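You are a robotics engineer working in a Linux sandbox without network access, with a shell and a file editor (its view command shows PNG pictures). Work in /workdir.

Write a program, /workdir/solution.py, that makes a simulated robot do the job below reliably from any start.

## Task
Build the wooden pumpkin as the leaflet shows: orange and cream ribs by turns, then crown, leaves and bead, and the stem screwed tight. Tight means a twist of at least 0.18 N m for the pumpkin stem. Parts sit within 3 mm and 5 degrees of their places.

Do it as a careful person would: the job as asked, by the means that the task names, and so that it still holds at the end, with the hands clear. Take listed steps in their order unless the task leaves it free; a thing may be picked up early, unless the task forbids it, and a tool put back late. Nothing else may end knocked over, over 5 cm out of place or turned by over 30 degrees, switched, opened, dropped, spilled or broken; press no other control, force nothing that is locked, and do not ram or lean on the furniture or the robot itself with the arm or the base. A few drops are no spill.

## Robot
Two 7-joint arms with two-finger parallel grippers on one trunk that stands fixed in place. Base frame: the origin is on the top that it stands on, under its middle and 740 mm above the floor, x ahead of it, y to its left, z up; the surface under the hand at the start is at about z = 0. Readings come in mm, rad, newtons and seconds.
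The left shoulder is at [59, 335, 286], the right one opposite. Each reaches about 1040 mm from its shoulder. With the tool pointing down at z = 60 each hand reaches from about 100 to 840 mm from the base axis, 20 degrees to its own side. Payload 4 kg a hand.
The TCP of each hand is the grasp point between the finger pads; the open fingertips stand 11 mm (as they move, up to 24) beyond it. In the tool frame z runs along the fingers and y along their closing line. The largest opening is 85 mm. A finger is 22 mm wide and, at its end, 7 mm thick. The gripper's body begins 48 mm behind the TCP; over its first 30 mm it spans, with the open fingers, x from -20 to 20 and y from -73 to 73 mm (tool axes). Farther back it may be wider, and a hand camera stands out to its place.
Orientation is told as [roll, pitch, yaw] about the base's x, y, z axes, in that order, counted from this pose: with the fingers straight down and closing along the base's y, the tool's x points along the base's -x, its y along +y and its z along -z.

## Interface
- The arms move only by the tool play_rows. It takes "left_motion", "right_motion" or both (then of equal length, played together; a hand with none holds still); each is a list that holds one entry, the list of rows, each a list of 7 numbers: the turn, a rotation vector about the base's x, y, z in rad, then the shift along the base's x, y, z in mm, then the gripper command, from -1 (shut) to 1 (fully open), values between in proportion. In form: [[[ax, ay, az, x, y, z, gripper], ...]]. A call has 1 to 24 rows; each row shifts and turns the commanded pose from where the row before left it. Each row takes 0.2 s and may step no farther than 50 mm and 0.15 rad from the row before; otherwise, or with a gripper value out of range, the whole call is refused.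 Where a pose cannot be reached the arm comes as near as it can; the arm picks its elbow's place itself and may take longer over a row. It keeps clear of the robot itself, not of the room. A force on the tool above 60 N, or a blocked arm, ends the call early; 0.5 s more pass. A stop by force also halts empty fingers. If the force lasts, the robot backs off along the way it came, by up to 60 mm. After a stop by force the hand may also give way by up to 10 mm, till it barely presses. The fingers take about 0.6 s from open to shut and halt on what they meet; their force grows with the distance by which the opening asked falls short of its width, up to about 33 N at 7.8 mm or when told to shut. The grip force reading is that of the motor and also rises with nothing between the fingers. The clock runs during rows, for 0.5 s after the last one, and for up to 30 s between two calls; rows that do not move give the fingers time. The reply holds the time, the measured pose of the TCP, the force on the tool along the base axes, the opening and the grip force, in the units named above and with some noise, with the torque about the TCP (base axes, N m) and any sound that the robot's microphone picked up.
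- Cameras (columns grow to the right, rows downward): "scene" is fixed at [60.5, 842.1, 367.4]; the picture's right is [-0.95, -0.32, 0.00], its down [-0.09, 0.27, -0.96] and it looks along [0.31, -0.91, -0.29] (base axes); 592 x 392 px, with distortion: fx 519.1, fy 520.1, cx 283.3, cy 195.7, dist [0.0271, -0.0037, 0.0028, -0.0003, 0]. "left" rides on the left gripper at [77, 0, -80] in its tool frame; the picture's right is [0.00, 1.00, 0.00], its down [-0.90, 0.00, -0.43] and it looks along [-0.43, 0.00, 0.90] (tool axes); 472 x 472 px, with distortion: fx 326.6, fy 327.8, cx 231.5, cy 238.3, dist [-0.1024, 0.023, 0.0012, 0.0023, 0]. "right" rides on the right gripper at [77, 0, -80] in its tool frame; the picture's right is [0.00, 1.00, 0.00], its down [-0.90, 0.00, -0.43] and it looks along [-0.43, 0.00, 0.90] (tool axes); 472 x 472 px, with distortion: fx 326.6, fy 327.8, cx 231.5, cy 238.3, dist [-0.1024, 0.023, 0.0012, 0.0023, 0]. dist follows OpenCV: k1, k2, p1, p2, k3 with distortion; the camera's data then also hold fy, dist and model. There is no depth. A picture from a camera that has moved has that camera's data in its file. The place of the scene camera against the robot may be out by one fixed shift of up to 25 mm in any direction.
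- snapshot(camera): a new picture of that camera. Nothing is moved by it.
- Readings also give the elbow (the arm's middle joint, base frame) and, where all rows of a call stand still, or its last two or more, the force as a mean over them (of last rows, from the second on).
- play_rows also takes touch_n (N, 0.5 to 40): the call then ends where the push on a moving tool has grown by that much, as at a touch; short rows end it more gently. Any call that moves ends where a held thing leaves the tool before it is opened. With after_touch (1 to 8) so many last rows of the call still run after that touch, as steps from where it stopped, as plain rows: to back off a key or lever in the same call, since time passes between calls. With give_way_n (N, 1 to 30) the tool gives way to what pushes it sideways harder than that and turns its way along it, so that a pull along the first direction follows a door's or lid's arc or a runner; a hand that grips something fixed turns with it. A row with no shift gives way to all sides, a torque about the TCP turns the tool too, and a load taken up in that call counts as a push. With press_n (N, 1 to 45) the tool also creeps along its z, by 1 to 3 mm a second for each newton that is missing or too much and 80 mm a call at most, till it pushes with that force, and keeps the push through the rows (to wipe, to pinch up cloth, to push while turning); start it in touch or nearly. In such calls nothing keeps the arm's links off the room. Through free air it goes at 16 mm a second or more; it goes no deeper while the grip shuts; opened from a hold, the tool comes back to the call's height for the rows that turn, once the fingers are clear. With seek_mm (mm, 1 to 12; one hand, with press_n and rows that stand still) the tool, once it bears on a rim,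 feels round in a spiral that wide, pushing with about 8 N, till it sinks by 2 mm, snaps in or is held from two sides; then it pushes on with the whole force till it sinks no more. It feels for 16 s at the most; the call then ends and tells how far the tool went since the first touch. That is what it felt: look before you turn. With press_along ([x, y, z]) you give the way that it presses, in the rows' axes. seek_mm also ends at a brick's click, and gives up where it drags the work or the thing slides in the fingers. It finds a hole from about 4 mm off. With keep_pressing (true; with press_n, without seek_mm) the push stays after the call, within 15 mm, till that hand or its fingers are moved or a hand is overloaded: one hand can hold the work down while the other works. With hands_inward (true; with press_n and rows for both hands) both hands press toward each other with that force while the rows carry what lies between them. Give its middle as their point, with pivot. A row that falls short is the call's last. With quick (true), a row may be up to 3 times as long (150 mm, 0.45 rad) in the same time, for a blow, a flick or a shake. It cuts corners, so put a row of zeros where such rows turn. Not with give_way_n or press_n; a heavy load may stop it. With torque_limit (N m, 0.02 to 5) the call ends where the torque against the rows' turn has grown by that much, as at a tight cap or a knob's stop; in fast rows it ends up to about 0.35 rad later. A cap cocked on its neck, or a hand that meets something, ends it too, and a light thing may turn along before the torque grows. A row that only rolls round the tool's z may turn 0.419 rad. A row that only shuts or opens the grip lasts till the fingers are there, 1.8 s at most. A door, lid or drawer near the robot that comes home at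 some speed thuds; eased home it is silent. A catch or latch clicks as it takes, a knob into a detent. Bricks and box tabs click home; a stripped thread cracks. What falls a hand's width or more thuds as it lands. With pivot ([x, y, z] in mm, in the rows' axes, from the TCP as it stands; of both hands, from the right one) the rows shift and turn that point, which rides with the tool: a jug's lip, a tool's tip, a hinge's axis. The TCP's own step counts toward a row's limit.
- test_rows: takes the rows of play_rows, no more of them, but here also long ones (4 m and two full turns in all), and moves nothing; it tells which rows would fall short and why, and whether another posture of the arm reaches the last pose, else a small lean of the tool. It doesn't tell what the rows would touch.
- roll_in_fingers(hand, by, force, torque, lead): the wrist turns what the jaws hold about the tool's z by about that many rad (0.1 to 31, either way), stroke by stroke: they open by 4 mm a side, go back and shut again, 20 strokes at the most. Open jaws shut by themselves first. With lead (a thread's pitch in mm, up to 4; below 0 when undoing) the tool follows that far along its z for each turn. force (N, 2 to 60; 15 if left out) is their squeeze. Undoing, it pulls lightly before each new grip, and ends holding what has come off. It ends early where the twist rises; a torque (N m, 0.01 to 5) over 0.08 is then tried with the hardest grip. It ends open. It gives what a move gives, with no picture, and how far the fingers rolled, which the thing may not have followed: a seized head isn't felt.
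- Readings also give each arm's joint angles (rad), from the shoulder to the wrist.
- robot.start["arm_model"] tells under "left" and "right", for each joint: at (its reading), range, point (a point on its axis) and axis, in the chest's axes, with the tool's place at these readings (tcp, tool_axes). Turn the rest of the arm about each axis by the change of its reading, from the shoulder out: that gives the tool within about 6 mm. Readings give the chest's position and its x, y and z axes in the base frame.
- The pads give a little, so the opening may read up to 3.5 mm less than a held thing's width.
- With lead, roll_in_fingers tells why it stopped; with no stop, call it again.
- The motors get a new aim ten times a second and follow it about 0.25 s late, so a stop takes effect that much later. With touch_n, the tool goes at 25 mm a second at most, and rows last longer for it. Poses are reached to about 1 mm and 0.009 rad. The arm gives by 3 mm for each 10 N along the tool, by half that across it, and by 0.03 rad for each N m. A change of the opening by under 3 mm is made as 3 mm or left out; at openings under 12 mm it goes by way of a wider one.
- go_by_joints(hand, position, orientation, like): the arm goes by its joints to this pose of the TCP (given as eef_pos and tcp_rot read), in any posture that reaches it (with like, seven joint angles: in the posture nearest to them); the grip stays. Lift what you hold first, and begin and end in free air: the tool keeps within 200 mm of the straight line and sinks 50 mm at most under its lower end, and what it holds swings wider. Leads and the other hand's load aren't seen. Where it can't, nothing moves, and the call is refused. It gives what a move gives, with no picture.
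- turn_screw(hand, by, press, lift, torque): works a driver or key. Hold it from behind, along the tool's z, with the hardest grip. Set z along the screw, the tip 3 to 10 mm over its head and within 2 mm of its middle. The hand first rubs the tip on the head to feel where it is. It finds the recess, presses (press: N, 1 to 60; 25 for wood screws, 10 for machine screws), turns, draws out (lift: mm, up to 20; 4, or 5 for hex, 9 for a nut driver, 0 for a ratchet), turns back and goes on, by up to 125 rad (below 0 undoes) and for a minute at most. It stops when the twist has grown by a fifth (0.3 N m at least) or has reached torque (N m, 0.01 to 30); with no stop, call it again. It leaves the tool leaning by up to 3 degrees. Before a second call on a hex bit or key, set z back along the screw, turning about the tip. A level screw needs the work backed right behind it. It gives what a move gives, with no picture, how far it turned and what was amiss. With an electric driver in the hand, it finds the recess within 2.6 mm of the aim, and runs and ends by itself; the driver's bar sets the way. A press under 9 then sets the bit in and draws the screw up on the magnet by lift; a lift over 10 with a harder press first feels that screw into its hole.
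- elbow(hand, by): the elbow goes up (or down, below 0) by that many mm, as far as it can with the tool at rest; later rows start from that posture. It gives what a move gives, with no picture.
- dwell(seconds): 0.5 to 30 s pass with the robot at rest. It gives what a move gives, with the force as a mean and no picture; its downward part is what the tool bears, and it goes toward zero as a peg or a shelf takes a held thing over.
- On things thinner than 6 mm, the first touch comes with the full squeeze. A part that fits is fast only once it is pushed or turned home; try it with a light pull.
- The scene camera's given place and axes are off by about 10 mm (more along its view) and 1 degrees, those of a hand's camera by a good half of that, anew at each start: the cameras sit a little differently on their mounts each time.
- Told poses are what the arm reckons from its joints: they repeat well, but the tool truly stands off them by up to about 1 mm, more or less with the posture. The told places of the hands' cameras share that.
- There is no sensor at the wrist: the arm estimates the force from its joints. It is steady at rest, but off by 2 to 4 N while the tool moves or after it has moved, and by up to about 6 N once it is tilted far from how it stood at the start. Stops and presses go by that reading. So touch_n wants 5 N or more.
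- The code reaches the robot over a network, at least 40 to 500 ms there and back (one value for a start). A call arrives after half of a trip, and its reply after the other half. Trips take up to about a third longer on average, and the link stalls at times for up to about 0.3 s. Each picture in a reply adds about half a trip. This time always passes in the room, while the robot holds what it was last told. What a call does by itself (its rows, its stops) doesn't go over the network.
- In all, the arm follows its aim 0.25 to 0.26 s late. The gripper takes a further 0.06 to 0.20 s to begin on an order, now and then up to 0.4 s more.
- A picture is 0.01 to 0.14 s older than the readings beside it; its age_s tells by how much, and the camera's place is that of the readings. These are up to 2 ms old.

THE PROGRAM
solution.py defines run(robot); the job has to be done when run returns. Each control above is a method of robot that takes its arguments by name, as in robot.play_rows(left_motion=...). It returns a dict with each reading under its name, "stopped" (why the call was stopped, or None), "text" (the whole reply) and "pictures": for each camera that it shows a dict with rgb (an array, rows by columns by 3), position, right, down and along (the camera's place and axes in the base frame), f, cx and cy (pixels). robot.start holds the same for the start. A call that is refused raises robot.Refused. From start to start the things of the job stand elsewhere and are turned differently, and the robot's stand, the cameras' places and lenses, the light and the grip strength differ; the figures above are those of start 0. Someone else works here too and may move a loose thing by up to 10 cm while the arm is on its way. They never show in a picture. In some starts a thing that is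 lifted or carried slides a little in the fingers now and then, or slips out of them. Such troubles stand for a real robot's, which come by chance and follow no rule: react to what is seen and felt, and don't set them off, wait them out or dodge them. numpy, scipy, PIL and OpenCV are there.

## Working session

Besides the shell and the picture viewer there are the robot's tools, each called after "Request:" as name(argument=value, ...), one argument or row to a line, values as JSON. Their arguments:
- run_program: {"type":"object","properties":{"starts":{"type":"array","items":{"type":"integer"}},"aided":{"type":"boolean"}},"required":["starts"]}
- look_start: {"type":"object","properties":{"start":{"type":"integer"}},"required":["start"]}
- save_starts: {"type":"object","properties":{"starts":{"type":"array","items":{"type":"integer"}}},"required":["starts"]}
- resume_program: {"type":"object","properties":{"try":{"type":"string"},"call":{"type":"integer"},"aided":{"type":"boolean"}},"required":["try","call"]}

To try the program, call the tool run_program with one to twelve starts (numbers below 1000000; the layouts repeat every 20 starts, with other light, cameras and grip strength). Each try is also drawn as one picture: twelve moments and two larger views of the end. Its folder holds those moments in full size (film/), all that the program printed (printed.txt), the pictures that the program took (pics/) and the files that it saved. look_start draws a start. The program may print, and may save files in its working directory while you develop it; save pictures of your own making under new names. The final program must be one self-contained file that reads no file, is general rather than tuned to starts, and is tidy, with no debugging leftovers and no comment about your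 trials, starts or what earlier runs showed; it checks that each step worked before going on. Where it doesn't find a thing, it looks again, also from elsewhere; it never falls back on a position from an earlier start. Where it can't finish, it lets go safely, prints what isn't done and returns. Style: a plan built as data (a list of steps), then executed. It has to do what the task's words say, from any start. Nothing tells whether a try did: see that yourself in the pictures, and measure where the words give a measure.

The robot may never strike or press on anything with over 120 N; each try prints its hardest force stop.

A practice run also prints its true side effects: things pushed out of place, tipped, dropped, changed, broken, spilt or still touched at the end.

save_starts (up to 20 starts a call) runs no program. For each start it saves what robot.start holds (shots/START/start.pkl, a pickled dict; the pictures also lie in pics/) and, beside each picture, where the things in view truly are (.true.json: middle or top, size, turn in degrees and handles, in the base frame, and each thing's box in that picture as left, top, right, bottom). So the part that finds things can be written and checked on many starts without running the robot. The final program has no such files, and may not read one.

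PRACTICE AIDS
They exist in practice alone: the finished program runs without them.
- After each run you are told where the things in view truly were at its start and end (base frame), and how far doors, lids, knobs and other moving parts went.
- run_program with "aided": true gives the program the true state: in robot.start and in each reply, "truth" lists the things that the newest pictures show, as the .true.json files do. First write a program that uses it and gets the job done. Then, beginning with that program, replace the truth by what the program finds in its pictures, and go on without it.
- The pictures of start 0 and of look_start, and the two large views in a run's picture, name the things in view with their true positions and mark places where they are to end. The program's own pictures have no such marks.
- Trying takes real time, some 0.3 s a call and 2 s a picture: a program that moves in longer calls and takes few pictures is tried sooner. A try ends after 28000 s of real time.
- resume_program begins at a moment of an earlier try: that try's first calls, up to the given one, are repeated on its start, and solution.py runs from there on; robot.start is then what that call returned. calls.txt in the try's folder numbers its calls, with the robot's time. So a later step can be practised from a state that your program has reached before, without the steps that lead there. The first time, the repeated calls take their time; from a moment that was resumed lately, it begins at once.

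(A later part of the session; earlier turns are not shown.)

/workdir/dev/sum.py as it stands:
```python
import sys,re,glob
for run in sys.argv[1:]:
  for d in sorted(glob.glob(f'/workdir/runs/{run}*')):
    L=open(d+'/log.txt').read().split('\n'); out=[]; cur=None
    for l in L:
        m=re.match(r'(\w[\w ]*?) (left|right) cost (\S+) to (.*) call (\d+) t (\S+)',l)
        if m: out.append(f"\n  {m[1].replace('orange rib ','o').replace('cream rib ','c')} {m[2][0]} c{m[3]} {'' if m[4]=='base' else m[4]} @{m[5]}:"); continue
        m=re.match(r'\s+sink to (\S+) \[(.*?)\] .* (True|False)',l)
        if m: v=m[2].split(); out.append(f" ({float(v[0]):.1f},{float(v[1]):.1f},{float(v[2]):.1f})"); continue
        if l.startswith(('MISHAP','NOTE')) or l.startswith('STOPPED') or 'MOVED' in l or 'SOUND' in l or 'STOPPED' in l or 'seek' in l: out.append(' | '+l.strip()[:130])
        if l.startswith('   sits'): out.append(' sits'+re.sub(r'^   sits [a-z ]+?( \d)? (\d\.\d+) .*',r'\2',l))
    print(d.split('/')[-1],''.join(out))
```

Request:
run_program(
  starts=[161,164,165,166,169,170,171,172,174,177,178,179],
  aided=true,
)

```text
start 161: the program ran to its end; ended at 1067 s after 449 calls; force stops 0; side effects: none; picture: runs/023_start161/film.png
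truly, at the start (base frame, mm): pumpkin base middle [180.0, 53.0, 92.0], turned -30.0 degrees; orange rib middle [216.0, 282.0, 69.0], turned -90.0 degrees; orange rib middle [258.0, 282.0, 69.0], turned -90.0 degrees; orange rib middle [300.0, 282.0, 69.0], turned -90.0 degrees; orange rib middle [342.0, 282.0, 69.0], turned -90.0 degrees; orange rib middle [384.0, 282.0, 69.0], turned -90.0 degrees; cream rib middle [216.0, -183.0, 69.0], turned 90.0 degrees; cream rib middle [258.0, -183.0, 69.0], turned 90.0 degrees; cream rib middle [300.0, -183.0, 69.0], turned 90.0 degrees; cream rib middle [342.0, -183.0, 69.0], turned 90.0 degrees; cream rib middle [384.0, -183.0, 69.0], turned 90.0 degrees; large leaf middle [350.0, 590.0, 4.0], turned 121.0 degrees; small leaf middle [214.0, -399.0, 4.0], turned -179.0 degrees; wooden bead middle [241.0, -295.0, 7.0], turned -46.0 degrees; pumpkin stem middle [396.0, -471.0, 12.0], turned 49.0 degrees; leaflet middle [616.0, 31.0, 133.0], turned -103.0 degrees
truly, at the end (base frame, mm): pumpkin base middle [180.0, 53.0, 92.0], turned -30.0 degrees; orange rib middle [238.0, 58.0, 79.0], turned 6.0 degrees; orange rib middle [203.0, 0.0, 79.0], turned -67.0 degrees; orange rib middle [138.0, 15.0, 79.0], turned -139.0 degrees; orange rib middle [131.0, 82.0, 79.0], turned 149.0 degrees; orange rib middle [507.0, 145.0, 40.0], turned -115.0 degrees; cream rib middle [216.0, -183.0, 69.0], turned 90.0 degrees; cream rib middle [258.0, -183.0, 69.0], turned 90.0 degrees; cream rib middle [300.0, -183.0, 69.0], turned 90.0 degrees; cream rib middle [342.0, -183.0, 69.0], turned 90.0 degrees; cream rib middle [384.0, -183.0, 69.0], turned 90.0 degrees; crown disc middle [102.0, 429.0, 6.0], turned 179.0 degrees; large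 leaf middle [350.0, 590.0, 4.0], turned 121.0 degrees; small leaf middle [214.0, -399.0, 4.0], turned -179.0 degrees; wooden bead middle [241.0, -295.0, 7.0], turned -46.0 degrees; pumpkin stem middle [396.0, -471.0, 12.0], turned 49.0 degrees
Stopped: the orange rib 5 is not to be found. Not done: bring orange rib 5, bring cream rib 1, bring cream rib 2, bring cream rib 3, bring cream rib 4, bring cream rib 5, bring crown, bring large leaf, straighten large leaf, bring small leaf, straighten small leaf, bring bead, bring stem, tighten stem

start 164: the program ran to its end; ended at 2647 s after 1525 calls; force stops 0; side effects: none; picture: runs/023_start164/film.png
truly, at the start (base frame, mm): pumpkin base middle [183.0, 16.0, 92.0], turned -127.0 degrees; orange rib middle [166.0, 233.0, 69.0], turned -90.0 degrees; orange rib middle [208.0, 233.0, 69.0], turned -90.0 degrees; orange rib middle [250.0, 233.0, 69.0], turned -90.0 degrees; orange rib middle [292.0, 233.0, 69.0], turned -90.0 degrees; orange rib middle [334.0, 233.0, 69.0], turned -90.0 degrees; cream rib middle [166.0, -233.0, 69.0], turned 90.0 degrees; cream rib middle [208.0, -233.0, 69.0], turned 90.0 degrees; cream rib middle [250.0, -233.0, 69.0], turned 90.0 degrees; cream rib middle [292.0, -233.0, 69.0], turned 90.0 degrees; cream rib middle [334.0, -233.0, 69.0], turned 90.0 degrees; large leaf middle [409.0, 397.0, 4.0], turned 100.0 degrees; small leaf middle [191.0, -358.0, 4.0], turned 79.0 degrees; wooden bead middle [247.0, -389.0, 7.0], turned -179.0 degrees; pumpkin stem middle [342.0, -374.0, 12.0], turned 14.0 degrees; leaflet middle [542.0, -91.0, 133.0], turned -84.0 degrees
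truly, at the end (base frame, mm): pumpkin base middle [199.0, 44.0, 92.0], turned 147.0 degrees; orange rib middle [221.0, -8.0, 79.0], turned -69.0 degrees; orange rib middle [155.0, 9.0, 79.0], turned -141.0 degrees; orange rib middle [152.0, 75.0, 79.0], turned 147.0 degrees; orange rib middle [214.0, 99.0, 79.0], turned 75.0 degrees; orange rib middle [256.0, 48.0, 79.0], turned 3.0 degrees; cream rib middle [179.0, 97.0, 79.0], turned 111.0 degrees; cream rib middle [143.0, 41.0, 79.0], turned -177.0 degrees; cream rib middle [247.0, 14.0, 79.0], turned -33.0 degrees; cream rib middle [244.0, 80.0, 79.0], turned 39.0 degrees; cream rib middle [185.0, -11.0, 79.0], turned -105.0 degrees; crown disc middle [199.0, 44.0, 140.0], turned 27.0 degrees; large leaf middle [225.0, 40.0, 150.0], turned -8.0 degrees; small leaf middle [189.0, 59.0, 158.0], turned 124.0 degrees; wooden bead middle [199.0, 44.0, 169.0], turned 94.0 degrees; pumpkin stem middle [199.0, 44.0, 198.0], turned 96.0 degrees
Stopped: the base is not where it was. Not done: tighten stem

start 165: the program ran to its end; ended at 2246 s after 905 calls; force stops 0; side effects: none; picture: runs/023_start165/film.png
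truly, at the start (base frame, mm): pumpkin base middle [318.0, 281.0, 92.0], turned -7.0 degrees; orange rib middle [166.0, 532.0, 69.0], turned -90.0 degrees; orange rib middle [208.0, 532.0, 69.0], turned -90.0 degrees; orange rib middle [250.0, 532.0, 69.0], turned -90.0 degrees; orange rib middle [292.0, 532.0, 69.0], turned -90.0 degrees; orange rib middle [334.0, 532.0, 69.0], turned -90.0 degrees; cream rib middle [166.0, 67.0, 69.0], turned 90.0 degrees; cream rib middle [208.0, 67.0, 69.0], turned 90.0 degrees; cream rib middle [250.0, 67.0, 69.0], turned 90.0 degrees; cream rib middle [292.0, 67.0, 69.0], turned 90.0 degrees; cream rib middle [334.0, 67.0, 69.0], turned 90.0 degrees; crown disc middle [198.0, 718.0, 6.0], turned 34.0 degrees; large leaf middle [346.0, 840.0, 4.0], turned -7.0 degrees; small leaf middle [102.0, 38.0, 4.0], turned 98.0 degrees; wooden bead middle [206.0, -123.0, 7.0], turned 172.0 degrees; pumpkin stem middle [232.0, -195.0, 12.0], turned 23.0 degrees
truly, at the end (base frame, mm): pumpkin base middle [317.0, 281.0, 92.0], turned -24.0 degrees; orange rib middle [372.0, 293.0, 79.0], turned 12.0 degrees; orange rib middle [345.0, 232.0, 79.0], turned -60.0 degrees; orange rib middle [279.0, 239.0, 79.0], turned -132.0 degrees; orange rib middle [323.0, 338.0, 79.0], turned 84.0 degrees; orange rib middle [264.0, 304.0, 79.0], turned 156.0 degrees; cream rib middle [261.0, 269.0, 79.0], turned -168.0 degrees; cream rib middle [288.0, 330.0, 79.0], turned 120.0 degrees; cream rib middle [355.0, 323.0, 79.0], turned 48.0 degrees; cream rib middle [311.0, 225.0, 79.0], turned -96.0 degrees; cream rib middle [369.0, 258.0, 79.0], turned -24.0 degrees; crown disc middle [317.0, 281.0, 140.0], turned 42.0 degrees; large leaf middle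 [296.0, 264.0, 150.0], turned -143.0 degrees; small leaf middle [334.0, 277.0, 158.0], turned -14.0 degrees; wooden bead middle [316.0, 281.0, 169.0], turned -150.0 degrees; pumpkin stem middle [317.0, 281.0, 198.0], turned 128.0 degrees
Stopped: the base is not to be found. Not done: tighten stem

start 166: the program ran to its end; ended at 1213 s after 740 calls; force stops 0; side effects: none; picture: runs/023_start166/film.png
truly, at the start (base frame, mm): pumpkin base middle [377.0, -98.0, 92.0], turned -37.0 degrees; orange rib middle [167.0, -134.0, 69.0], turned 0.0 degrees; orange rib middle [167.0, -92.0, 69.0], turned 0.0 degrees; orange rib middle [167.0, -50.0, 69.0], turned 0.0 degrees; orange rib middle [167.0, -8.0, 69.0], turned 0.0 degrees; orange rib middle [167.0, 34.0, 69.0], turned 0.0 degrees; cream rib middle [633.0, -134.0, 69.0], turned 180.0 degrees; cream rib middle [633.0, -92.0, 69.0], turned 180.0 degrees; cream rib middle [633.0, -50.0, 69.0], turned 180.0 degrees; cream rib middle [633.0, -8.0, 69.0], turned 180.0 degrees; cream rib middle [633.0, 34.0, 69.0], turned 180.0 degrees; crown disc middle [109.0, 168.0, 6.0], turned 111.0 degrees; large leaf middle [1.0, -114.0, 4.0], turned -166.0 degrees; small leaf middle [813.0, -240.0, 4.0], turned 142.0 degrees; wooden bead middle [757.0, 72.0, 7.0], turned -78.0 degrees; pumpkin stem middle [892.0, -31.0, 12.0], turned -38.0 degrees
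truly, at the end (base frame, mm): pumpkin base middle [376.0, -98.0, 92.0], turned -37.0 degrees; orange rib middle [358.0, -152.0, 79.0], turned -109.0 degrees; orange rib middle [422.0, -132.0, 79.0], turned -37.0 degrees; orange rib middle [319.0, -98.0, 79.0], turned 179.0 degrees; orange rib middle [423.0, -66.0, 79.0], turned 35.0 degrees; orange rib middle [359.0, -44.0, 79.0], turned 107.0 degrees; cream rib middle [330.0, -131.0, 79.0], turned -145.0 degrees; cream rib middle [394.0, -153.0, 79.0], turned -73.0 degrees; cream rib middle [433.0, -99.0, 79.0], turned -1.0 degrees; cream rib middle [395.0, -45.0, 79.0], turned 71.0 degrees; cream rib middle [331.0, -64.0, 79.0], turned 143.0 degrees; crown disc middle [377.0, -99.0, 140.0], turned 58.0 degrees; large leaf middle [395.0, -118.0, 150.0], turned -47.0 degrees; small leaf middle [380.0, -80.0, 158.0], turned 82.0 degrees; wooden bead middle [377.0, -99.0, 169.0], turned 125.0 degrees; pumpkin stem middle [376.0, -98.0, 198.0], turned 157.0 degrees

start 169: the program ran to its end; ended at 1337 s after 536 calls; force stops 0; side effects: none; picture: runs/023_start169/film.png
truly, at the start (base frame, mm): pumpkin base middle [217.0, 350.0, 92.0], turned -42.0 degrees; orange rib middle [216.0, 532.0, 69.0], turned -90.0 degrees; orange rib middle [258.0, 532.0, 69.0], turned -90.0 degrees; orange rib middle [300.0, 532.0, 69.0], turned -90.0 degrees; orange rib middle [342.0, 532.0, 69.0], turned -90.0 degrees; orange rib middle [384.0, 532.0, 69.0], turned -90.0 degrees; cream rib middle [216.0, 67.0, 69.0], turned 90.0 degrees; cream rib middle [258.0, 67.0, 69.0], turned 90.0 degrees; cream rib middle [300.0, 67.0, 69.0], turned 90.0 degrees; cream rib middle [342.0, 67.0, 69.0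], turned 90.0 degrees; cream rib middle [384.0, 67.0, 69.0], turned 90.0 degrees; crown disc middle [90.0, 570.0, 6.0], turned 99.0 degrees; large leaf middle [228.0, 668.0, 4.0], turned 93.0 degrees; wooden bead middle [432.0, 115.0, 7.0], turned 33.0 degrees; pumpkin stem middle [191.0, -114.0, 12.0], turned -176.0 degrees; leaflet middle [577.0, 261.0, 133.0], turned -94.0 degrees
truly, at the end (base frame, mm): pumpkin base middle [257.0, 362.0, 92.0], turned -42.0 degrees; orange rib middle [314.0, 357.0, 79.0], turned -7.0 degrees; orange rib middle [280.0, 415.0, 79.0], turned 66.0 degrees; orange rib middle [215.0, 401.0, 79.0], turned 138.0 degrees; orange rib middle [208.0, 334.0, 79.0], turned -150.0 degrees; cream rib middle [216.0, 67.0, 69.0], turned 90.0 degrees; cream rib middle [258.0, 67.0, 69.0], turned 90.0 degrees; cream rib middle [300.0, 67.0, 69.0], turned 90.0 degrees; cream rib middle [342.0, 141.0, 40.0], turned 90.0 degrees; cream rib middle [300.0, 324.0, 79.0], turned -42.0 degrees; crown disc middle [90.0, 570.0, 6.0], turned 99.0 degrees; large leaf middle [228.0, 668.0, 4.0], turned 93.0 degrees; wooden bead middle [432.0, 115.0, 7.0], turned 33.0 degrees; pumpkin stem middle [191.0, -114.0, 12.0], turned -176.0 degrees
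Stopped: the cream rib 2 is not to be found. Not done: bring cream rib 2, bring cream rib 3, bring cream rib 4, bring cream rib 5, bring crown, bring large leaf, straighten large leaf, bring small leaf, straighten small leaf, bring bead, bring stem, tighten stem

start 170: the program ran to its end; ended at 1601 s after 996 calls; force stops 0; side effects: none; picture: runs/023_start170/film.png
truly, at the start (base frame, mm): pumpkin base middle [377.0, 270.0, 92.0], turned 102.0 degrees; orange rib middle [494.0, 471.0, 69.0], turned -135.0 degrees; orange rib middle [524.0, 442.0, 69.0], turned -135.0 degrees; orange rib middle [553.0, 412.0, 69.0], turned -135.0 degrees; orange rib middle [583.0, 382.0, 69.0], turned -135.0 degrees; orange rib middle [613.0, 353.0, 69.0], turned -135.0 degrees; cream rib middle [165.0, 142.0, 69.0], turned 45.0 degrees; cream rib middle [195.0, 113.0, 69.0], turned 45.0 degrees; cream rib middle [224.0, 83.0, 69.0], turned 45.0 degrees; cream rib middle [254.0, 53.0, 69.0], turned 45.0 degrees; cream rib middle [284.0, 24.0, 69.0], turned 45.0 degrees; crown disc middle [416.0, 595.0, 6.0], turned 125.0 degrees; large leaf middle [711.0, 507.0, 4.0], turned -121.0 degrees; small leaf middle [78.0, 62.0, 4.0], turned -15.0 degrees; leaflet middle [592.0, 67.0, 133.0], turned -139.0 degrees
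truly, at the end (base frame, mm): pumpkin base middle [376.0, 272.0, 92.0], turned 84.0 degrees; orange rib middle [428.0, 249.0, 79.0], turned -24.0 degrees; orange rib middle [370.0, 216.0, 79.0], turned -96.0 degrees; orange rib middle [415.0, 314.0, 79.0], turned 48.0 degrees; orange rib middle [321.0, 261.0, 79.0], turned -168.0 degrees; orange rib middle [348.0, 322.0, 79.0], turned 120.0 degrees; cream rib middle [324.0, 295.0, 79.0], turned 156.0 degrees; cream rib middle [339.0, 230.0, 79.0], turned -132.0 degrees; cream rib middle [382.0, 329.0, 79.0], turned 84.0 degrees; cream rib middle [432.0, 284.0, 79.0], turned 12.0 degrees; cream rib middle [405.0, 223.0, 79.0], turned -60.0 degrees; crown disc middle [376.0, 272.0, 140.0], turned 55.0 degrees; large leaf middle [349.0, 271.0, 150.0], turned -179.0 degrees; small leaf middle [388.0, 258.0, 158.0], turned -50.0 degrees; wooden bead middle [376.0, 273.0, 169.0], turned 45.0 degrees; pumpkin stem middle [376.0, 272.0, 198.0], turned 25.0 degrees

start 171: the program ran to its end; ended at 1393 s after 832 calls; force stops 0; side effects: none; picture: runs/023_start171/film.png
truly, at the start (base frame, mm): pumpkin base middle [176.0, 59.0, 92.0], turned 177.0 degrees; orange rib middle [216.0, 282.0, 69.0], turned -90.0 degrees; orange rib middle [258.0, 282.0, 69.0], turned -90.0 degrees; orange rib middle [300.0, 282.0, 69.0], turned -90.0 degrees; orange rib middle [342.0, 282.0, 69.0], turned -90.0 degrees; orange rib middle [384.0, 282.0, 69.0], turned -90.0 degrees; cream rib middle [216.0, -183.0, 69.0], turned 90.0 degrees; cream rib middle [258.0, -183.0, 69.0], turned 90.0 degrees; cream rib middle [300.0, -183.0, 69.0], turned 90.0 degrees; cream rib middle [342.0, -183.0, 69.0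], turned 90.0 degrees; cream rib middle [384.0, -183.0, 69.0], turned 90.0 degrees; crown disc middle [226.0, 459.0, 6.0], turned 160.0 degrees; large leaf middle [451.0, 450.0, 4.0], turned -175.0 degrees; small leaf middle [213.0, -307.0, 4.0], turned 165.0 degrees; wooden bead middle [353.0, -296.0, 7.0], turned 67.0 degrees; pumpkin stem middle [348.0, -374.0, 12.0], turned -108.0 degrees
truly, at the end (base frame, mm): pumpkin base middle [230.0, 5.0, 92.0], turned 173.0 degrees; orange rib middle [280.0, 33.0, 79.0], turned 29.0 degrees; orange rib middle [173.0, 13.0, 79.0], turned 173.0 degrees; orange rib middle [205.0, -46.0, 79.0], turned -115.0 degrees; orange rib middle [271.0, -33.0, 79.0], turned -43.0 degrees; orange rib middle [219.0, 61.0, 79.0], turned 101.0 degrees; cream rib middle [240.0, -50.0, 79.0], turned -79.0 degrees; cream rib middle [254.0, 57.0, 79.0], turned 65.0 degrees; cream rib middle [180.0, -22.0, 79.0], turned -151.0 degrees; cream rib middle [189.0, 45.0, 79.0], turned 137.0 degrees; cream rib middle [286.0, -2.0, 79.0], turned -7.0 degrees; crown disc middle [230.0, 5.0, 140.0], turned 165.0 degrees; large leaf middle [230.0, 32.0, 150.0], turned 91.0 degrees; small leaf middle [216.0, -7.0, 158.0], turned -137.0 degrees; wooden bead middle [231.0, 6.0, 169.0], turned 92.0 degrees; pumpkin stem middle [230.0, 5.0, 198.0], turned 163.0 degrees

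start 172: the program ran to its end; ended at 1421 s after 904 calls; force stops 0; side effects: none; picture: runs/023_start172/film.png
truly, at the start (base frame, mm): pumpkin base middle [315.0, -209.0, 92.0], turned -56.0 degrees; orange rib middle [216.0, 82.0, 69.0], turned -90.0 degrees; orange rib middle [258.0, 82.0, 69.0], turned -90.0 degrees; orange rib middle [300.0, 82.0, 69.0], turned -90.0 degrees; orange rib middle [342.0, 82.0, 69.0], turned -90.0 degrees; orange rib middle [384.0, 82.0, 69.0], turned -90.0 degrees; cream rib middle [216.0, -383.0, 69.0], turned 90.0 degrees; cream rib middle [258.0, -383.0, 69.0], turned 90.0 degrees; cream rib middle [300.0, -383.0, 69.0], turned 90.0 degrees; cream rib middle [342.0, -383.0, 69.0], turned 90.0 degrees; cream rib middle [384.0, -383.0, 69.0], turned 90.0 degrees; crown disc middle [410.0, 218.0, 6.0], turned 104.0 degrees; small leaf middle [231.0, -676.0, 4.0], turned -66.0 degrees; wooden bead middle [423.0, -464.0, 7.0], turned 127.0 degrees; pumpkin stem middle [397.0, -707.0, 12.0], turned -124.0 degrees; leaflet middle [564.0, -93.0, 133.0], turned -85.0 degrees
truly, at the end (base frame, mm): pumpkin base middle [314.0, -206.0, 92.0], turned 104.0 degrees; orange rib middle [292.0, -259.0, 79.0], turned -112.0 degrees; orange rib middle [257.0, -203.0, 79.0], turned 176.0 degrees; orange rib middle [299.0, -151.0, 79.0], turned 104.0 degrees; orange rib middle [357.0, -243.0, 79.0], turned -40.0 degrees; orange rib middle [362.0, -176.0, 79.0], turned 32.0 degrees; cream rib middle [370.0, -210.0, 79.0], turned -4.0 degrees; cream rib middle [335.0, -154.0, 79.0], turned 68.0 degrees; cream rib middle [327.0, -262.0, 79.0], turned -76.0 degrees; cream rib middle [270.0, -170.0, 79.0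], turned 140.0 degrees; cream rib middle [265.0, -237.0, 79.0], turned -148.0 degrees; crown disc middle [313.0, -206.0, 140.0], turned -67.0 degrees; large leaf middle [337.0, -196.0, 150.0], turned 22.0 degrees; small leaf middle [296.0, -198.0, 158.0], turned 152.0 degrees; wooden bead middle [313.0, -206.0, 169.0], turned -77.0 degrees; pumpkin stem middle [314.0, -206.0, 198.0], turned 134.0 degrees

start 174: the program ran to its end; ended at 2810 s after 2218 calls; force stops 0; side effects: none; picture: runs/023_start174/film.png
truly, at the start (base frame, mm): pumpkin base middle [236.0, 42.0, 92.0], turned -177.0 degrees; orange rib middle [216.0, 282.0, 69.0], turned -90.0 degrees; orange rib middle [258.0, 282.0, 69.0], turned -90.0 degrees; orange rib middle [300.0, 282.0, 69.0], turned -90.0 degrees; orange rib middle [342.0, 282.0, 69.0], turned -90.0 degrees; orange rib middle [384.0, 282.0, 69.0], turned -90.0 degrees; cream rib middle [216.0, -183.0, 69.0], turned 90.0 degrees; cream rib middle [258.0, -183.0, 69.0], turned 90.0 degrees; cream rib middle [300.0, -183.0, 69.0], turned 90.0 degrees; cream rib middle [342.0, -183.0, 69.0], turned 90.0 degrees; cream rib middle [384.0, -183.0, 69.0], turned 90.0 degrees; crown disc middle [317.0, 169.0, 6.0], turned -96.0 degrees; large leaf middle [338.0, 463.0, 4.0], turned 65.0 degrees; small leaf middle [198.0, -289.0, 4.0], turned 25.0 degrees; wooden bead middle [400.0, -327.0, 7.0], turned -114.0 degrees; pumpkin stem middle [232.0, -443.0, 12.0], turned 112.0 degrees
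truly, at the end (base frame, mm): pumpkin base middle [238.0, 47.0, 92.0], turned 111.0 degrees; orange rib middle [286.0, 16.0, 79.0], turned -33.0 degrees; orange rib middle [223.0, -8.0, 79.0], turned -105.0 degrees; orange rib middle [218.0, 100.0, 79.0], turned 111.0 degrees; orange rib middle [182.0, 44.0, 79.0], turned -177.0 degrees; orange rib middle [283.0, 82.0, 79.0], turned 38.0 degrees; cream rib middle [295.0, 49.0, 79.0], turned 3.0 degrees; cream rib middle [191.0, 78.0, 79.0], turned 147.0 degrees; cream rib middle [258.0, -6.0, 79.0], turned -69.0 degrees; cream rib middle [194.0, 12.0, 79.0], turned -141.0 degrees; cream rib middle [254.0, 102.0, 79.0], turned 75.0 degrees; crown disc middle [239.0, 48.0, 140.0], turned -146.0 degrees; large leaf middle [258.0, 29.0, 150.0], turned -45.0 degrees; small leaf middle [239.0, 65.0, 158.0], turned 88.0 degrees; wooden bead middle [238.0, 47.0, 169.0], turned 148.0 degrees; pumpkin stem middle [238.0, 47.0, 198.0], turned 61.0 degrees

start 177: the program ran to its end; ended at 1699 s after 740 calls; force stops 0; side effects: none; picture: runs/023_start177/film.png
truly, at the start (base frame, mm): pumpkin base middle [400.0, 213.0, 92.0], turned 128.0 degrees; orange rib middle [494.0, 471.0, 69.0], turned -135.0 degrees; orange rib middle [524.0, 442.0, 69.0], turned -135.0 degrees; orange rib middle [553.0, 412.0, 69.0], turned -135.0 degrees; orange rib middle [583.0, 382.0, 69.0], turned -135.0 degrees; orange rib middle [613.0, 353.0, 69.0], turned -135.0 degrees; cream rib middle [165.0, 142.0, 69.0], turned 45.0 degrees; cream rib middle [195.0, 113.0, 69.0], turned 45.0 degrees; cream rib middle [224.0, 83.0, 69.0], turned 45.0 degrees; cream rib middle [254.0, 53.0, 69.0], turned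 45.0 degrees; cream rib middle [284.0, 24.0, 69.0], turned 45.0 degrees; crown disc middle [377.0, 594.0, 6.0], turned 72.0 degrees; large leaf middle [660.0, 592.0, 4.0], turned -118.0 degrees; small leaf middle [55.0, 211.0, 4.0], turned 171.0 degrees; wooden bead middle [85.0, 69.0, 7.0], turned -90.0 degrees; pumpkin stem middle [29.0, -175.0, 12.0], turned -146.0 degrees
truly, at the end (base frame, mm): pumpkin base middle [400.0, 213.0, 92.0], turned 128.0 degrees; orange rib middle [433.0, 260.0, 79.0], turned 55.0 degrees; orange rib middle [346.0, 194.0, 79.0], turned -160.0 degrees; orange rib middle [455.0, 197.0, 79.0], turned -17.0 degrees; orange rib middle [365.0, 259.0, 79.0], turned 127.0 degrees; cream rib middle [345.0, 229.0, 79.0], turned 164.0 degrees; cream rib middle [367.0, 166.0, 79.0], turned -125.0 degrees; cream rib middle [434.0, 168.0, 79.0], turned -53.0 degrees; cream rib middle [398.0, 270.0, 79.0], turned 91.0 degrees; cream rib middle [454.0, 232.0, 79.0], turned 19.0 degrees; crown disc middle [399.0, 214.0, 140.0], turned 8.0 degrees; large leaf middle [396.0, 187.0, 150.0], turned -99.0 degrees; small leaf middle [418.0, 219.0, 158.0], turned 19.0 degrees; wooden bead middle [85.0, 69.0, 7.0], turned -90.0 degrees; pumpkin stem middle [29.0, -175.0, 12.0], turned -146.0 degrees
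Stopped: the small leaf is not to be found. Not done: bring small leaf, straighten small leaf, bring bead, bring stem, tighten stem

start 178: the program crashed; ended at 1240 s after 430 calls; force stops 0; side effects: pk orange2 is still touched; picture: runs/023_start178/film.png
truly, at the start (base frame, mm): pumpkin base middle [372.0, 262.0, 92.0], turned 150.0 degrees; orange rib middle [494.0, 471.0, 69.0], turned -135.0 degrees; orange rib middle [524.0, 442.0, 69.0], turned -135.0 degrees; orange rib middle [553.0, 412.0, 69.0], turned -135.0 degrees; orange rib middle [583.0, 382.0, 69.0], turned -135.0 degrees; orange rib middle [613.0, 353.0, 69.0], turned -135.0 degrees; cream rib middle [165.0, 142.0, 69.0], turned 45.0 degrees; cream rib middle [195.0, 113.0, 69.0], turned 45.0 degrees; cream rib middle [224.0, 83.0, 69.0], turned 45.0 degrees; cream rib middle [254.0, 53.0, 69.0], turned 45.0 degrees; cream rib middle [284.0, 24.0, 69.0], turned 45.0 degrees; crown disc middle [458.0, 596.0, 6.0], turned -93.0 degrees; large leaf middle [724.0, 694.0, 4.0], turned 145.0 degrees; small leaf middle [42.0, 138.0, 4.0], turned 19.0 degrees; leaflet middle [558.0, -40.0, 133.0], turned -130.0 degrees
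truly, at the end (base frame, mm): pumpkin base middle [372.0, 262.0, 92.0], turned 150.0 degrees; orange rib middle [429.0, 267.0, 79.0], turned 3.0 degrees; orange rib middle [396.0, 210.0, 79.0], turned -65.0 degrees; orange rib middle [267.0, 8.0, 296.0], turned 164.0 degrees; orange rib middle [583.0, 382.0, 69.0], turned -135.0 degrees; orange rib middle [613.0, 353.0, 69.0], turned -135.0 degrees; cream rib middle [165.0, 142.0, 69.0], turned 45.0 degrees; cream rib middle [195.0, 113.0, 69.0], turned 45.0 degrees; cream rib middle [224.0, 83.0, 69.0], turned 45.0 degrees; cream rib middle [254.0, 53.0, 69.0], turned 45.0 degrees; cream rib middle [284.0, 24.0, 69.0], turned 45.0 degrees; crown disc middle [458.0, 596.0, 6.0], turned -93.0 degrees; large leaf middle [724.0, 694.0, 4.0], turned 145.0 degrees; small leaf middle [42.0, 138.0, 4.0], turned 19.0 degrees; wooden bead middle [105.0, 35.0, 7.0], turned -35.0 degrees; pumpkin stem middle [148.0, -138.0, 12.0], turned 171.0 degrees
Stopped: the orange rib 3 is not to be found. Not done: bring orange rib 3, bring orange rib 4, bring orange rib 5, bring cream rib 1, bring cream rib 2, bring cream rib 3, bring cream rib 4, bring cream rib 5, bring crown, bring large leaf, straighten large leaf, bring small leaf, straighten small leaf, bring bead, bring stem, tighten stem
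Traceback (most recent call last):
  File "solution.py", line 2023, in run
    stand_clear(shop)
    ~~~~~~~~~~~^^^^^^
  File "solution.py", line 2001, in stand_clear
    if move := choose_move(shop, thing, None, stops, holds_of(shop, thing, None)):
                                                     ~~~~~~~~^^^^^^^^^^^^^^^^^^^
  File "solution.py", line 1562, in holds_of
    return [(thing.support, [thing.support.grasp._replace(pose=inv(thing.place))])]
                             ^^^^^^^^^^^^^^^^^^^
AttributeError: 'NoneType' object has no attribute 'grasp'

start 179: the program ran to its end; ended at 644 s after 364 calls; force stops 0; side effects: none; picture: runs/023_start179/film.png
truly, at the start (base frame, mm): pumpkin base middle [473.0, -16.0, 92.0], turned 165.0 degrees; orange rib middle [167.0, -134.0, 69.0], turned 0.0 degrees; orange rib middle [167.0, -92.0, 69.0], turned 0.0 degrees; orange rib middle [167.0, -50.0, 69.0], turned 0.0 degrees; orange rib middle [167.0, -8.0, 69.0], turned 0.0 degrees; orange rib middle [167.0, 34.0, 69.0], turned 0.0 degrees; cream rib middle [633.0, -134.0, 69.0], turned 180.0 degrees; cream rib middle [633.0, -92.0, 69.0], turned 180.0 degrees; cream rib middle [633.0, -50.0, 69.0], turned 180.0 degrees; cream rib middle [633.0, -8.0, 69.0], turned 180.0 degrees; cream rib middle [633.0, 34.0, 69.0], turned 180.0 degrees; crown disc middle [-84.0, -207.0, 6.0], turned 64.0 degrees; large leaf middle [37.0, -114.0, 4.0], turned 91.0 degrees; small leaf middle [873.0, -139.0, 4.0], turned -162.0 degrees; wooden bead middle [789.0, -82.0, 7.0], turned 126.0 degrees; pumpkin stem middle [783.0, 41.0, 12.0], turned -65.0 degrees
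truly, at the end (base frame, mm): pumpkin base middle [473.0, -16.0, 92.0], turned 165.0 degrees; orange rib middle [441.0, -64.0, 79.0], turned -123.0 degrees; orange rib middle [509.0, -60.0, 79.0], turned -51.0 degrees; orange rib middle [417.0, 0.0, 79.0], turned 165.0 degrees; orange rib middle [526.0, 4.0, 79.0], turned 21.0 degrees; orange rib middle [470.0, 42.0, 79.0], turned 93.0 degrees; cream rib middle [386.0, -187.0, 40.0], turned 121.0 degrees; cream rib middle [504.0, 32.0, 79.0], turned 57.0 degrees; cream rib middle [528.0, -31.0, 79.0], turned -15.0 degrees; cream rib middle [419.0, -36.0, 79.0], turned -159.0 degrees; cream rib middle [475.0, -73.0, 79.0], turned -87.0 degrees; crown disc middle [-84.0, -207.0, 6.0], turned 64.0 degrees; large leaf middle [37.0, -114.0, 4.0], turned 91.0 degrees; small leaf middle [873.0, -139.0, 4.0], turned -162.0 degrees; wooden bead middle [789.0, -82.0, 7.0], turned 126.0 degrees; pumpkin stem middle [783.0, 41.0, 12.0], turned -65.0 degrees
Stopped: the right hand has no clear way. Not done: bring cream rib 5, bring crown, bring large leaf, straighten large leaf, bring small leaf, straighten small leaf, bring bead, bring stem, tighten stem
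```

```bash
cd /workdir; python dev/sum.py 023_start161 023_start164 023_start165 023_start166 023_start169 | cut -c1-700
```

```text
023_start161 
  o1 l c2.86  @104: (-0.2,-0.1,0.0) sits1.0
  o2 l c1.39  @130: (-0.0,-0.2,-0.3) sits0.98
  o3 l c0.94  @155: (0.6,0.7,11.0) (-0.3,0.2,3.8) (-0.7,-0.3,-0.2) sits1.0
  o4 l c0.92  @194: (-0.3,-0.0,0.3) sits0.99
  o5 l c0.82  @218: | [228] play_rows STOPPED: stopped in row 11 (left hand): the held thing left the tool; the commanded pose is now the measured one | [228] SOUND ['heard: thud'] | MISHAP Lost('the orange rib 5 is not where it was') call 228 | MISHAP NoWay('the orange rib 5 is not to be found') call 301 | MISHAP NoWay('the orange rib 5 is not to be found') call 372 | MISHAP NoWay('the orange rib 5 is not to be found') call 447 | STOPPED the orange rib 5 is not to be found
023_start164 
  o1 l c2.7  @106: (-0.8,-0.0,0.3) sits1.0
  o2 l c1.46  @131: (-0.3,-0.1,0.2) sits0.95
  o3 l c1.11  @154: (0.1,-0.2,0.3) sits1.0
  o4 l c0.8  @179: (-0.5,-0.1,0.1) sits0.99
  o5 l c0.67  @204: (-1.1,-0.4,4.6) (-1.7,-0.1,1.1) sits0.89
  c1 r c1.07  @229: (0.2,1.0,8.8) (0.2,0.1,-0.7) sits0.99
  c2 r c0.77  @271: (0.1,0.3,4.3) (0.1,0.2,-0.4) sits0.97
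  c3 r c1.15  @298: (0.5,0.9,5.6) (0.3,1.0,0.9) sits0.99
  c4 r c1.97  @325: (-0.2,0.0,8.7) (0.2,0.2,-1.4) sits0.92 | NOTE shift base right [42.  0.  0.] call 364 | MOVED pumpkin base (369, array([ 183.,   16.,   92., -127.])) 377 [ 188.   35.   92. -146.] | MISHAP Lost('the base is not where it was') call 377
  c5 l c6.67  @386: (0.8,0.4,0.5) sits1.0
  crown l c3.33  @413: (-0.4,0.1,41.0) (-0.2,0.6,7.9) sits0.94
  large leaf l c1.04  @438: (-0.3,-1.0,28.3) (-0.0,-0.8,0.0) sits0.96
  small leaf l c5.62  @463: (-0.3,-0.0,20.0) (-0.5,0.3,-1.2) sits0.98
  bead r c2.95  @486: (-0.1,0.6,12.4) (-0.1,0.6,0.2) sits0.96
  stem r c5.34 [ 450. -500.    0.] @513:
  stem r c0.54  @532: (-0.4,0.7,0.7) sits0.95 | [598] play_rows STOPPED: stopped in row 11 (left hand): the torque grew by the amount asked; the commanded pose is now the measure | [614] play_rows STOPPED: stopped in row 13 (left hand): the torque grew by the amount asked; the commanded pose is now the measure | MOVED pumpkin base (648, array([ 188.,   33.,   92., -150.])) 651 [ 188.   34.   92. -153.] | MOVED pumpkin base (654, array([ 188.,   34.,   92., -155.])) 657 [ 189.   34.   92. -160.] | MOVED pumpkin base (663, array([ 189.,   34.,   92., -160.])) 666 [ 190.   33.   92. -163.] | MISHAP Lost('the base is not where it was') call 670 | [695] play_rows STOPPED: stopped in row 6 (left h
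023_start165 
  o1 l c2.1  @104: (0.5,0.1,0.9) sits0.99
  o2 l c1.07  @130: (0.3,0.1,0.2) sits0.99
  o3 l c1.03  @153: (-0.2,-0.6,3.2) (-0.2,-0.3,3.1) (-0.2,-0.3,3.0) (0.4,0.1,-0.8) sits0.99
  o4 l c0.93  @196: (0.4,0.0,0.8) sits1.0
  o5 l c2.58  @224: (0.7,0.4,4.1) (0.7,0.7,-0.1) sits1.0
  c1 l c0.25  @258: (-0.3,-0.7,5.2) (-0.2,0.1,0.4) sits0.99
  c2 l c0.31  @285: (-0.1,0.2,8.5) (-0.2,0.0,4.4) (-0.3,-0.3,-0.3) sits1.0
  c3 l c0.4  @327: (-0.1,0.1,0.7) sits0.99
  c4 l c1.37  @353: (0.8,-1.0,10.9) (0.6,0.3,-1.0) sits0.99
  c5 l c2.06  @393: (0.4,0.1,4.7) (0.3,0.4,0.2) sits0.99
  crown l c0.77  @421: (-0.0,0.4,39.9) (-0.6,0.5,8.4) sits0.8
  large leaf l c1.62  @444: (-0.2,0.3,27.4) (0.2,0.1,0.5) sits0.97 | NOTE drag small leaf right 1.41 [  0. 105.   0.] call 467 | MOVED small leaf (473, array([102.,  38.,   4.,  98.])) 480 [101. 135.   4.  98.]
  small leaf r c2.15  @483: | [493] play_rows STOPPED: stopped in row 10 (right hand): the held thing left the tool; the commanded pose is now the measured one | [493] SOUND ['heard: thud'] | MISHAP Lost('the small leaf is not where it was') call 493 | MOVED small leaf (487, array([101., 135.,   4.,  98.])) 497 [202. 157.   4.  87.]
  small leaf r c2.49  @500: (0.3,-0.1,19.9) (0.4,-0.2,1.4) sits1.0
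  bead l c1.29  @526: (0.6,-0.2,20.4) | [551] play_rows STOPPED: stopped in row 2 (left hand): it sank and bears again, or is held from two sides; the commanded pose is n | seek -0.9062964285205055 [1.5 0.7 1.5] sits0.92
  stem r c5.86 [ 500. -150.    0.] @556:
  stem l c3.23  @577: (-0.0,-0.3,0.7) sits0.93 | [627] play_rows STOPPED: stopped in row 3 (left hand): the torque grew by the amount asked; the commanded pose is now the measured | [631] play_rows STOPPED: stopped in row 12 (left hand): the torque grew by the amount asked; the commanded pose is now the measure | [635] play_rows STOPPED: stopped in row 6 (left hand): the torque grew by the amount asked; the commanded pose is now the measured | [639] play_rows STOPPED: stopped in row 3 (left hand): the torque grew by the amount asked; the commanded pose is now the measured | [671] play_rows STOPPED: stopped in row 6 (left hand): the torque grew by the amount asked; the commanded pose is now t
023_start166 
  o1 r c0.88  @102: (-0.3,0.5,0.0) sits0.98
  o2 r c0.57  @127: (0.6,0.1,0.6) sits0.98
  o3 r c0.31  @150: (-0.3,-0.1,0.4) sits0.99
  o4 r c0.32  @176: (0.2,0.5,0.6) sits0.95
  o5 r c0.6  @202: (-0.6,0.3,-0.2) sits0.98
  c1 r c2.83  @224: (-0.2,-0.1,0.5) sits0.97 | MISHAP Lost('the cream rib 1 is not where it was') call 249 sits0.94
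  c2 r c2.42  @252: (0.0,-0.2,-0.3) sits0.99
  c3 r c2.18  @275: (0.4,0.7,7.2) (1.6,0.4,5.9) (1.9,0.4,5.6) (-0.3,-0.2,3.6) (-0.7,-0.3,1.6) sits0.97
  c4 r c2.2  @323: (0.0,0.3,8.7) (0.6,0.5,-0.3) sits0.99
  c5 r c3.03  @365: (0.8,-0.4,-0.4) sits1.0
  crown r c0.8  @389: (0.1,-0.3,39.8) (-0.0,-0.3,8.7) sits0.87
  large leaf r c7.76  @414: (-0.5,-0.1,27.3) (-0.5,0.3,0.4) sits0.89
  small leaf r c7.35 [ 500. -300.    0.] @441:
  small leaf r c0.26  @459: (0.1,-0.5,20.3) (0.1,-0.8,0.3) sits1.0
  bead l c5.62  @482: (-0.6,-0.3,11.9) (-0.4,0.5,-0.9) sits1.0
  stem r c12.5 [ 500. -300.    0.] @508:
  stem r c0.28  @528: (0.7,-0.6,1.0) sits0.82 | [559] play_rows STOPPED: stopped in row 12 (right hand): the torque grew by the amount asked; the commanded pose is now the measur | [607] play_rows STOPPED: stopped in row 7 (right hand): the torque grew by the amount asked; the commanded pose is now the measure sits0.65
023_start169 
  o1 l c1.7  @108: (0.1,-0.2,-0.2) sits1.0
  o2 l c1.59  @133: (0.1,0.2,-0.5) sits0.99
  o3 l c1.87  @156: (-0.3,-0.1,0.5) sits1.0 | NOTE shift base left [40.57 10.87  0.  ] call 181 | MOVED pumpkin base (185, array([217., 350.,  92., -42.])) 193 [257. 362.  92. -42.]
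  o4 l c2.83  @193: (-0.2,0.2,-0.6) sits1.0
  o5 l c3.49  @234: (1.0,-0.1,-0.7) sits1.0
  c1 l c0.55  @258: (0.3,-0.3,4.1) (0.1,-0.1,-0.4) sits1.0
  c2 l c0.56  @297: | [307] play_rows STOPPED: stopped in row 3 (left hand): the held thing left the tool; the commanded pose is now the measured one | MISHAP Lost('the cream rib 2 is not where it was') call 307 | [308] play_rows STOPPED: stopped in row 1 (left hand): the held thing left the tool; the commanded pose is now the measured one sits0.32 | MISHAP NoWay('the cream rib 2 is not to be found') call 383 | MISHAP NoWay('the cream rib 2 is not to be found') call 458 | MISHAP NoWay('the cream rib 2 is not to be found') call 534 | STOPPED the cream rib 2 is not to be found
```

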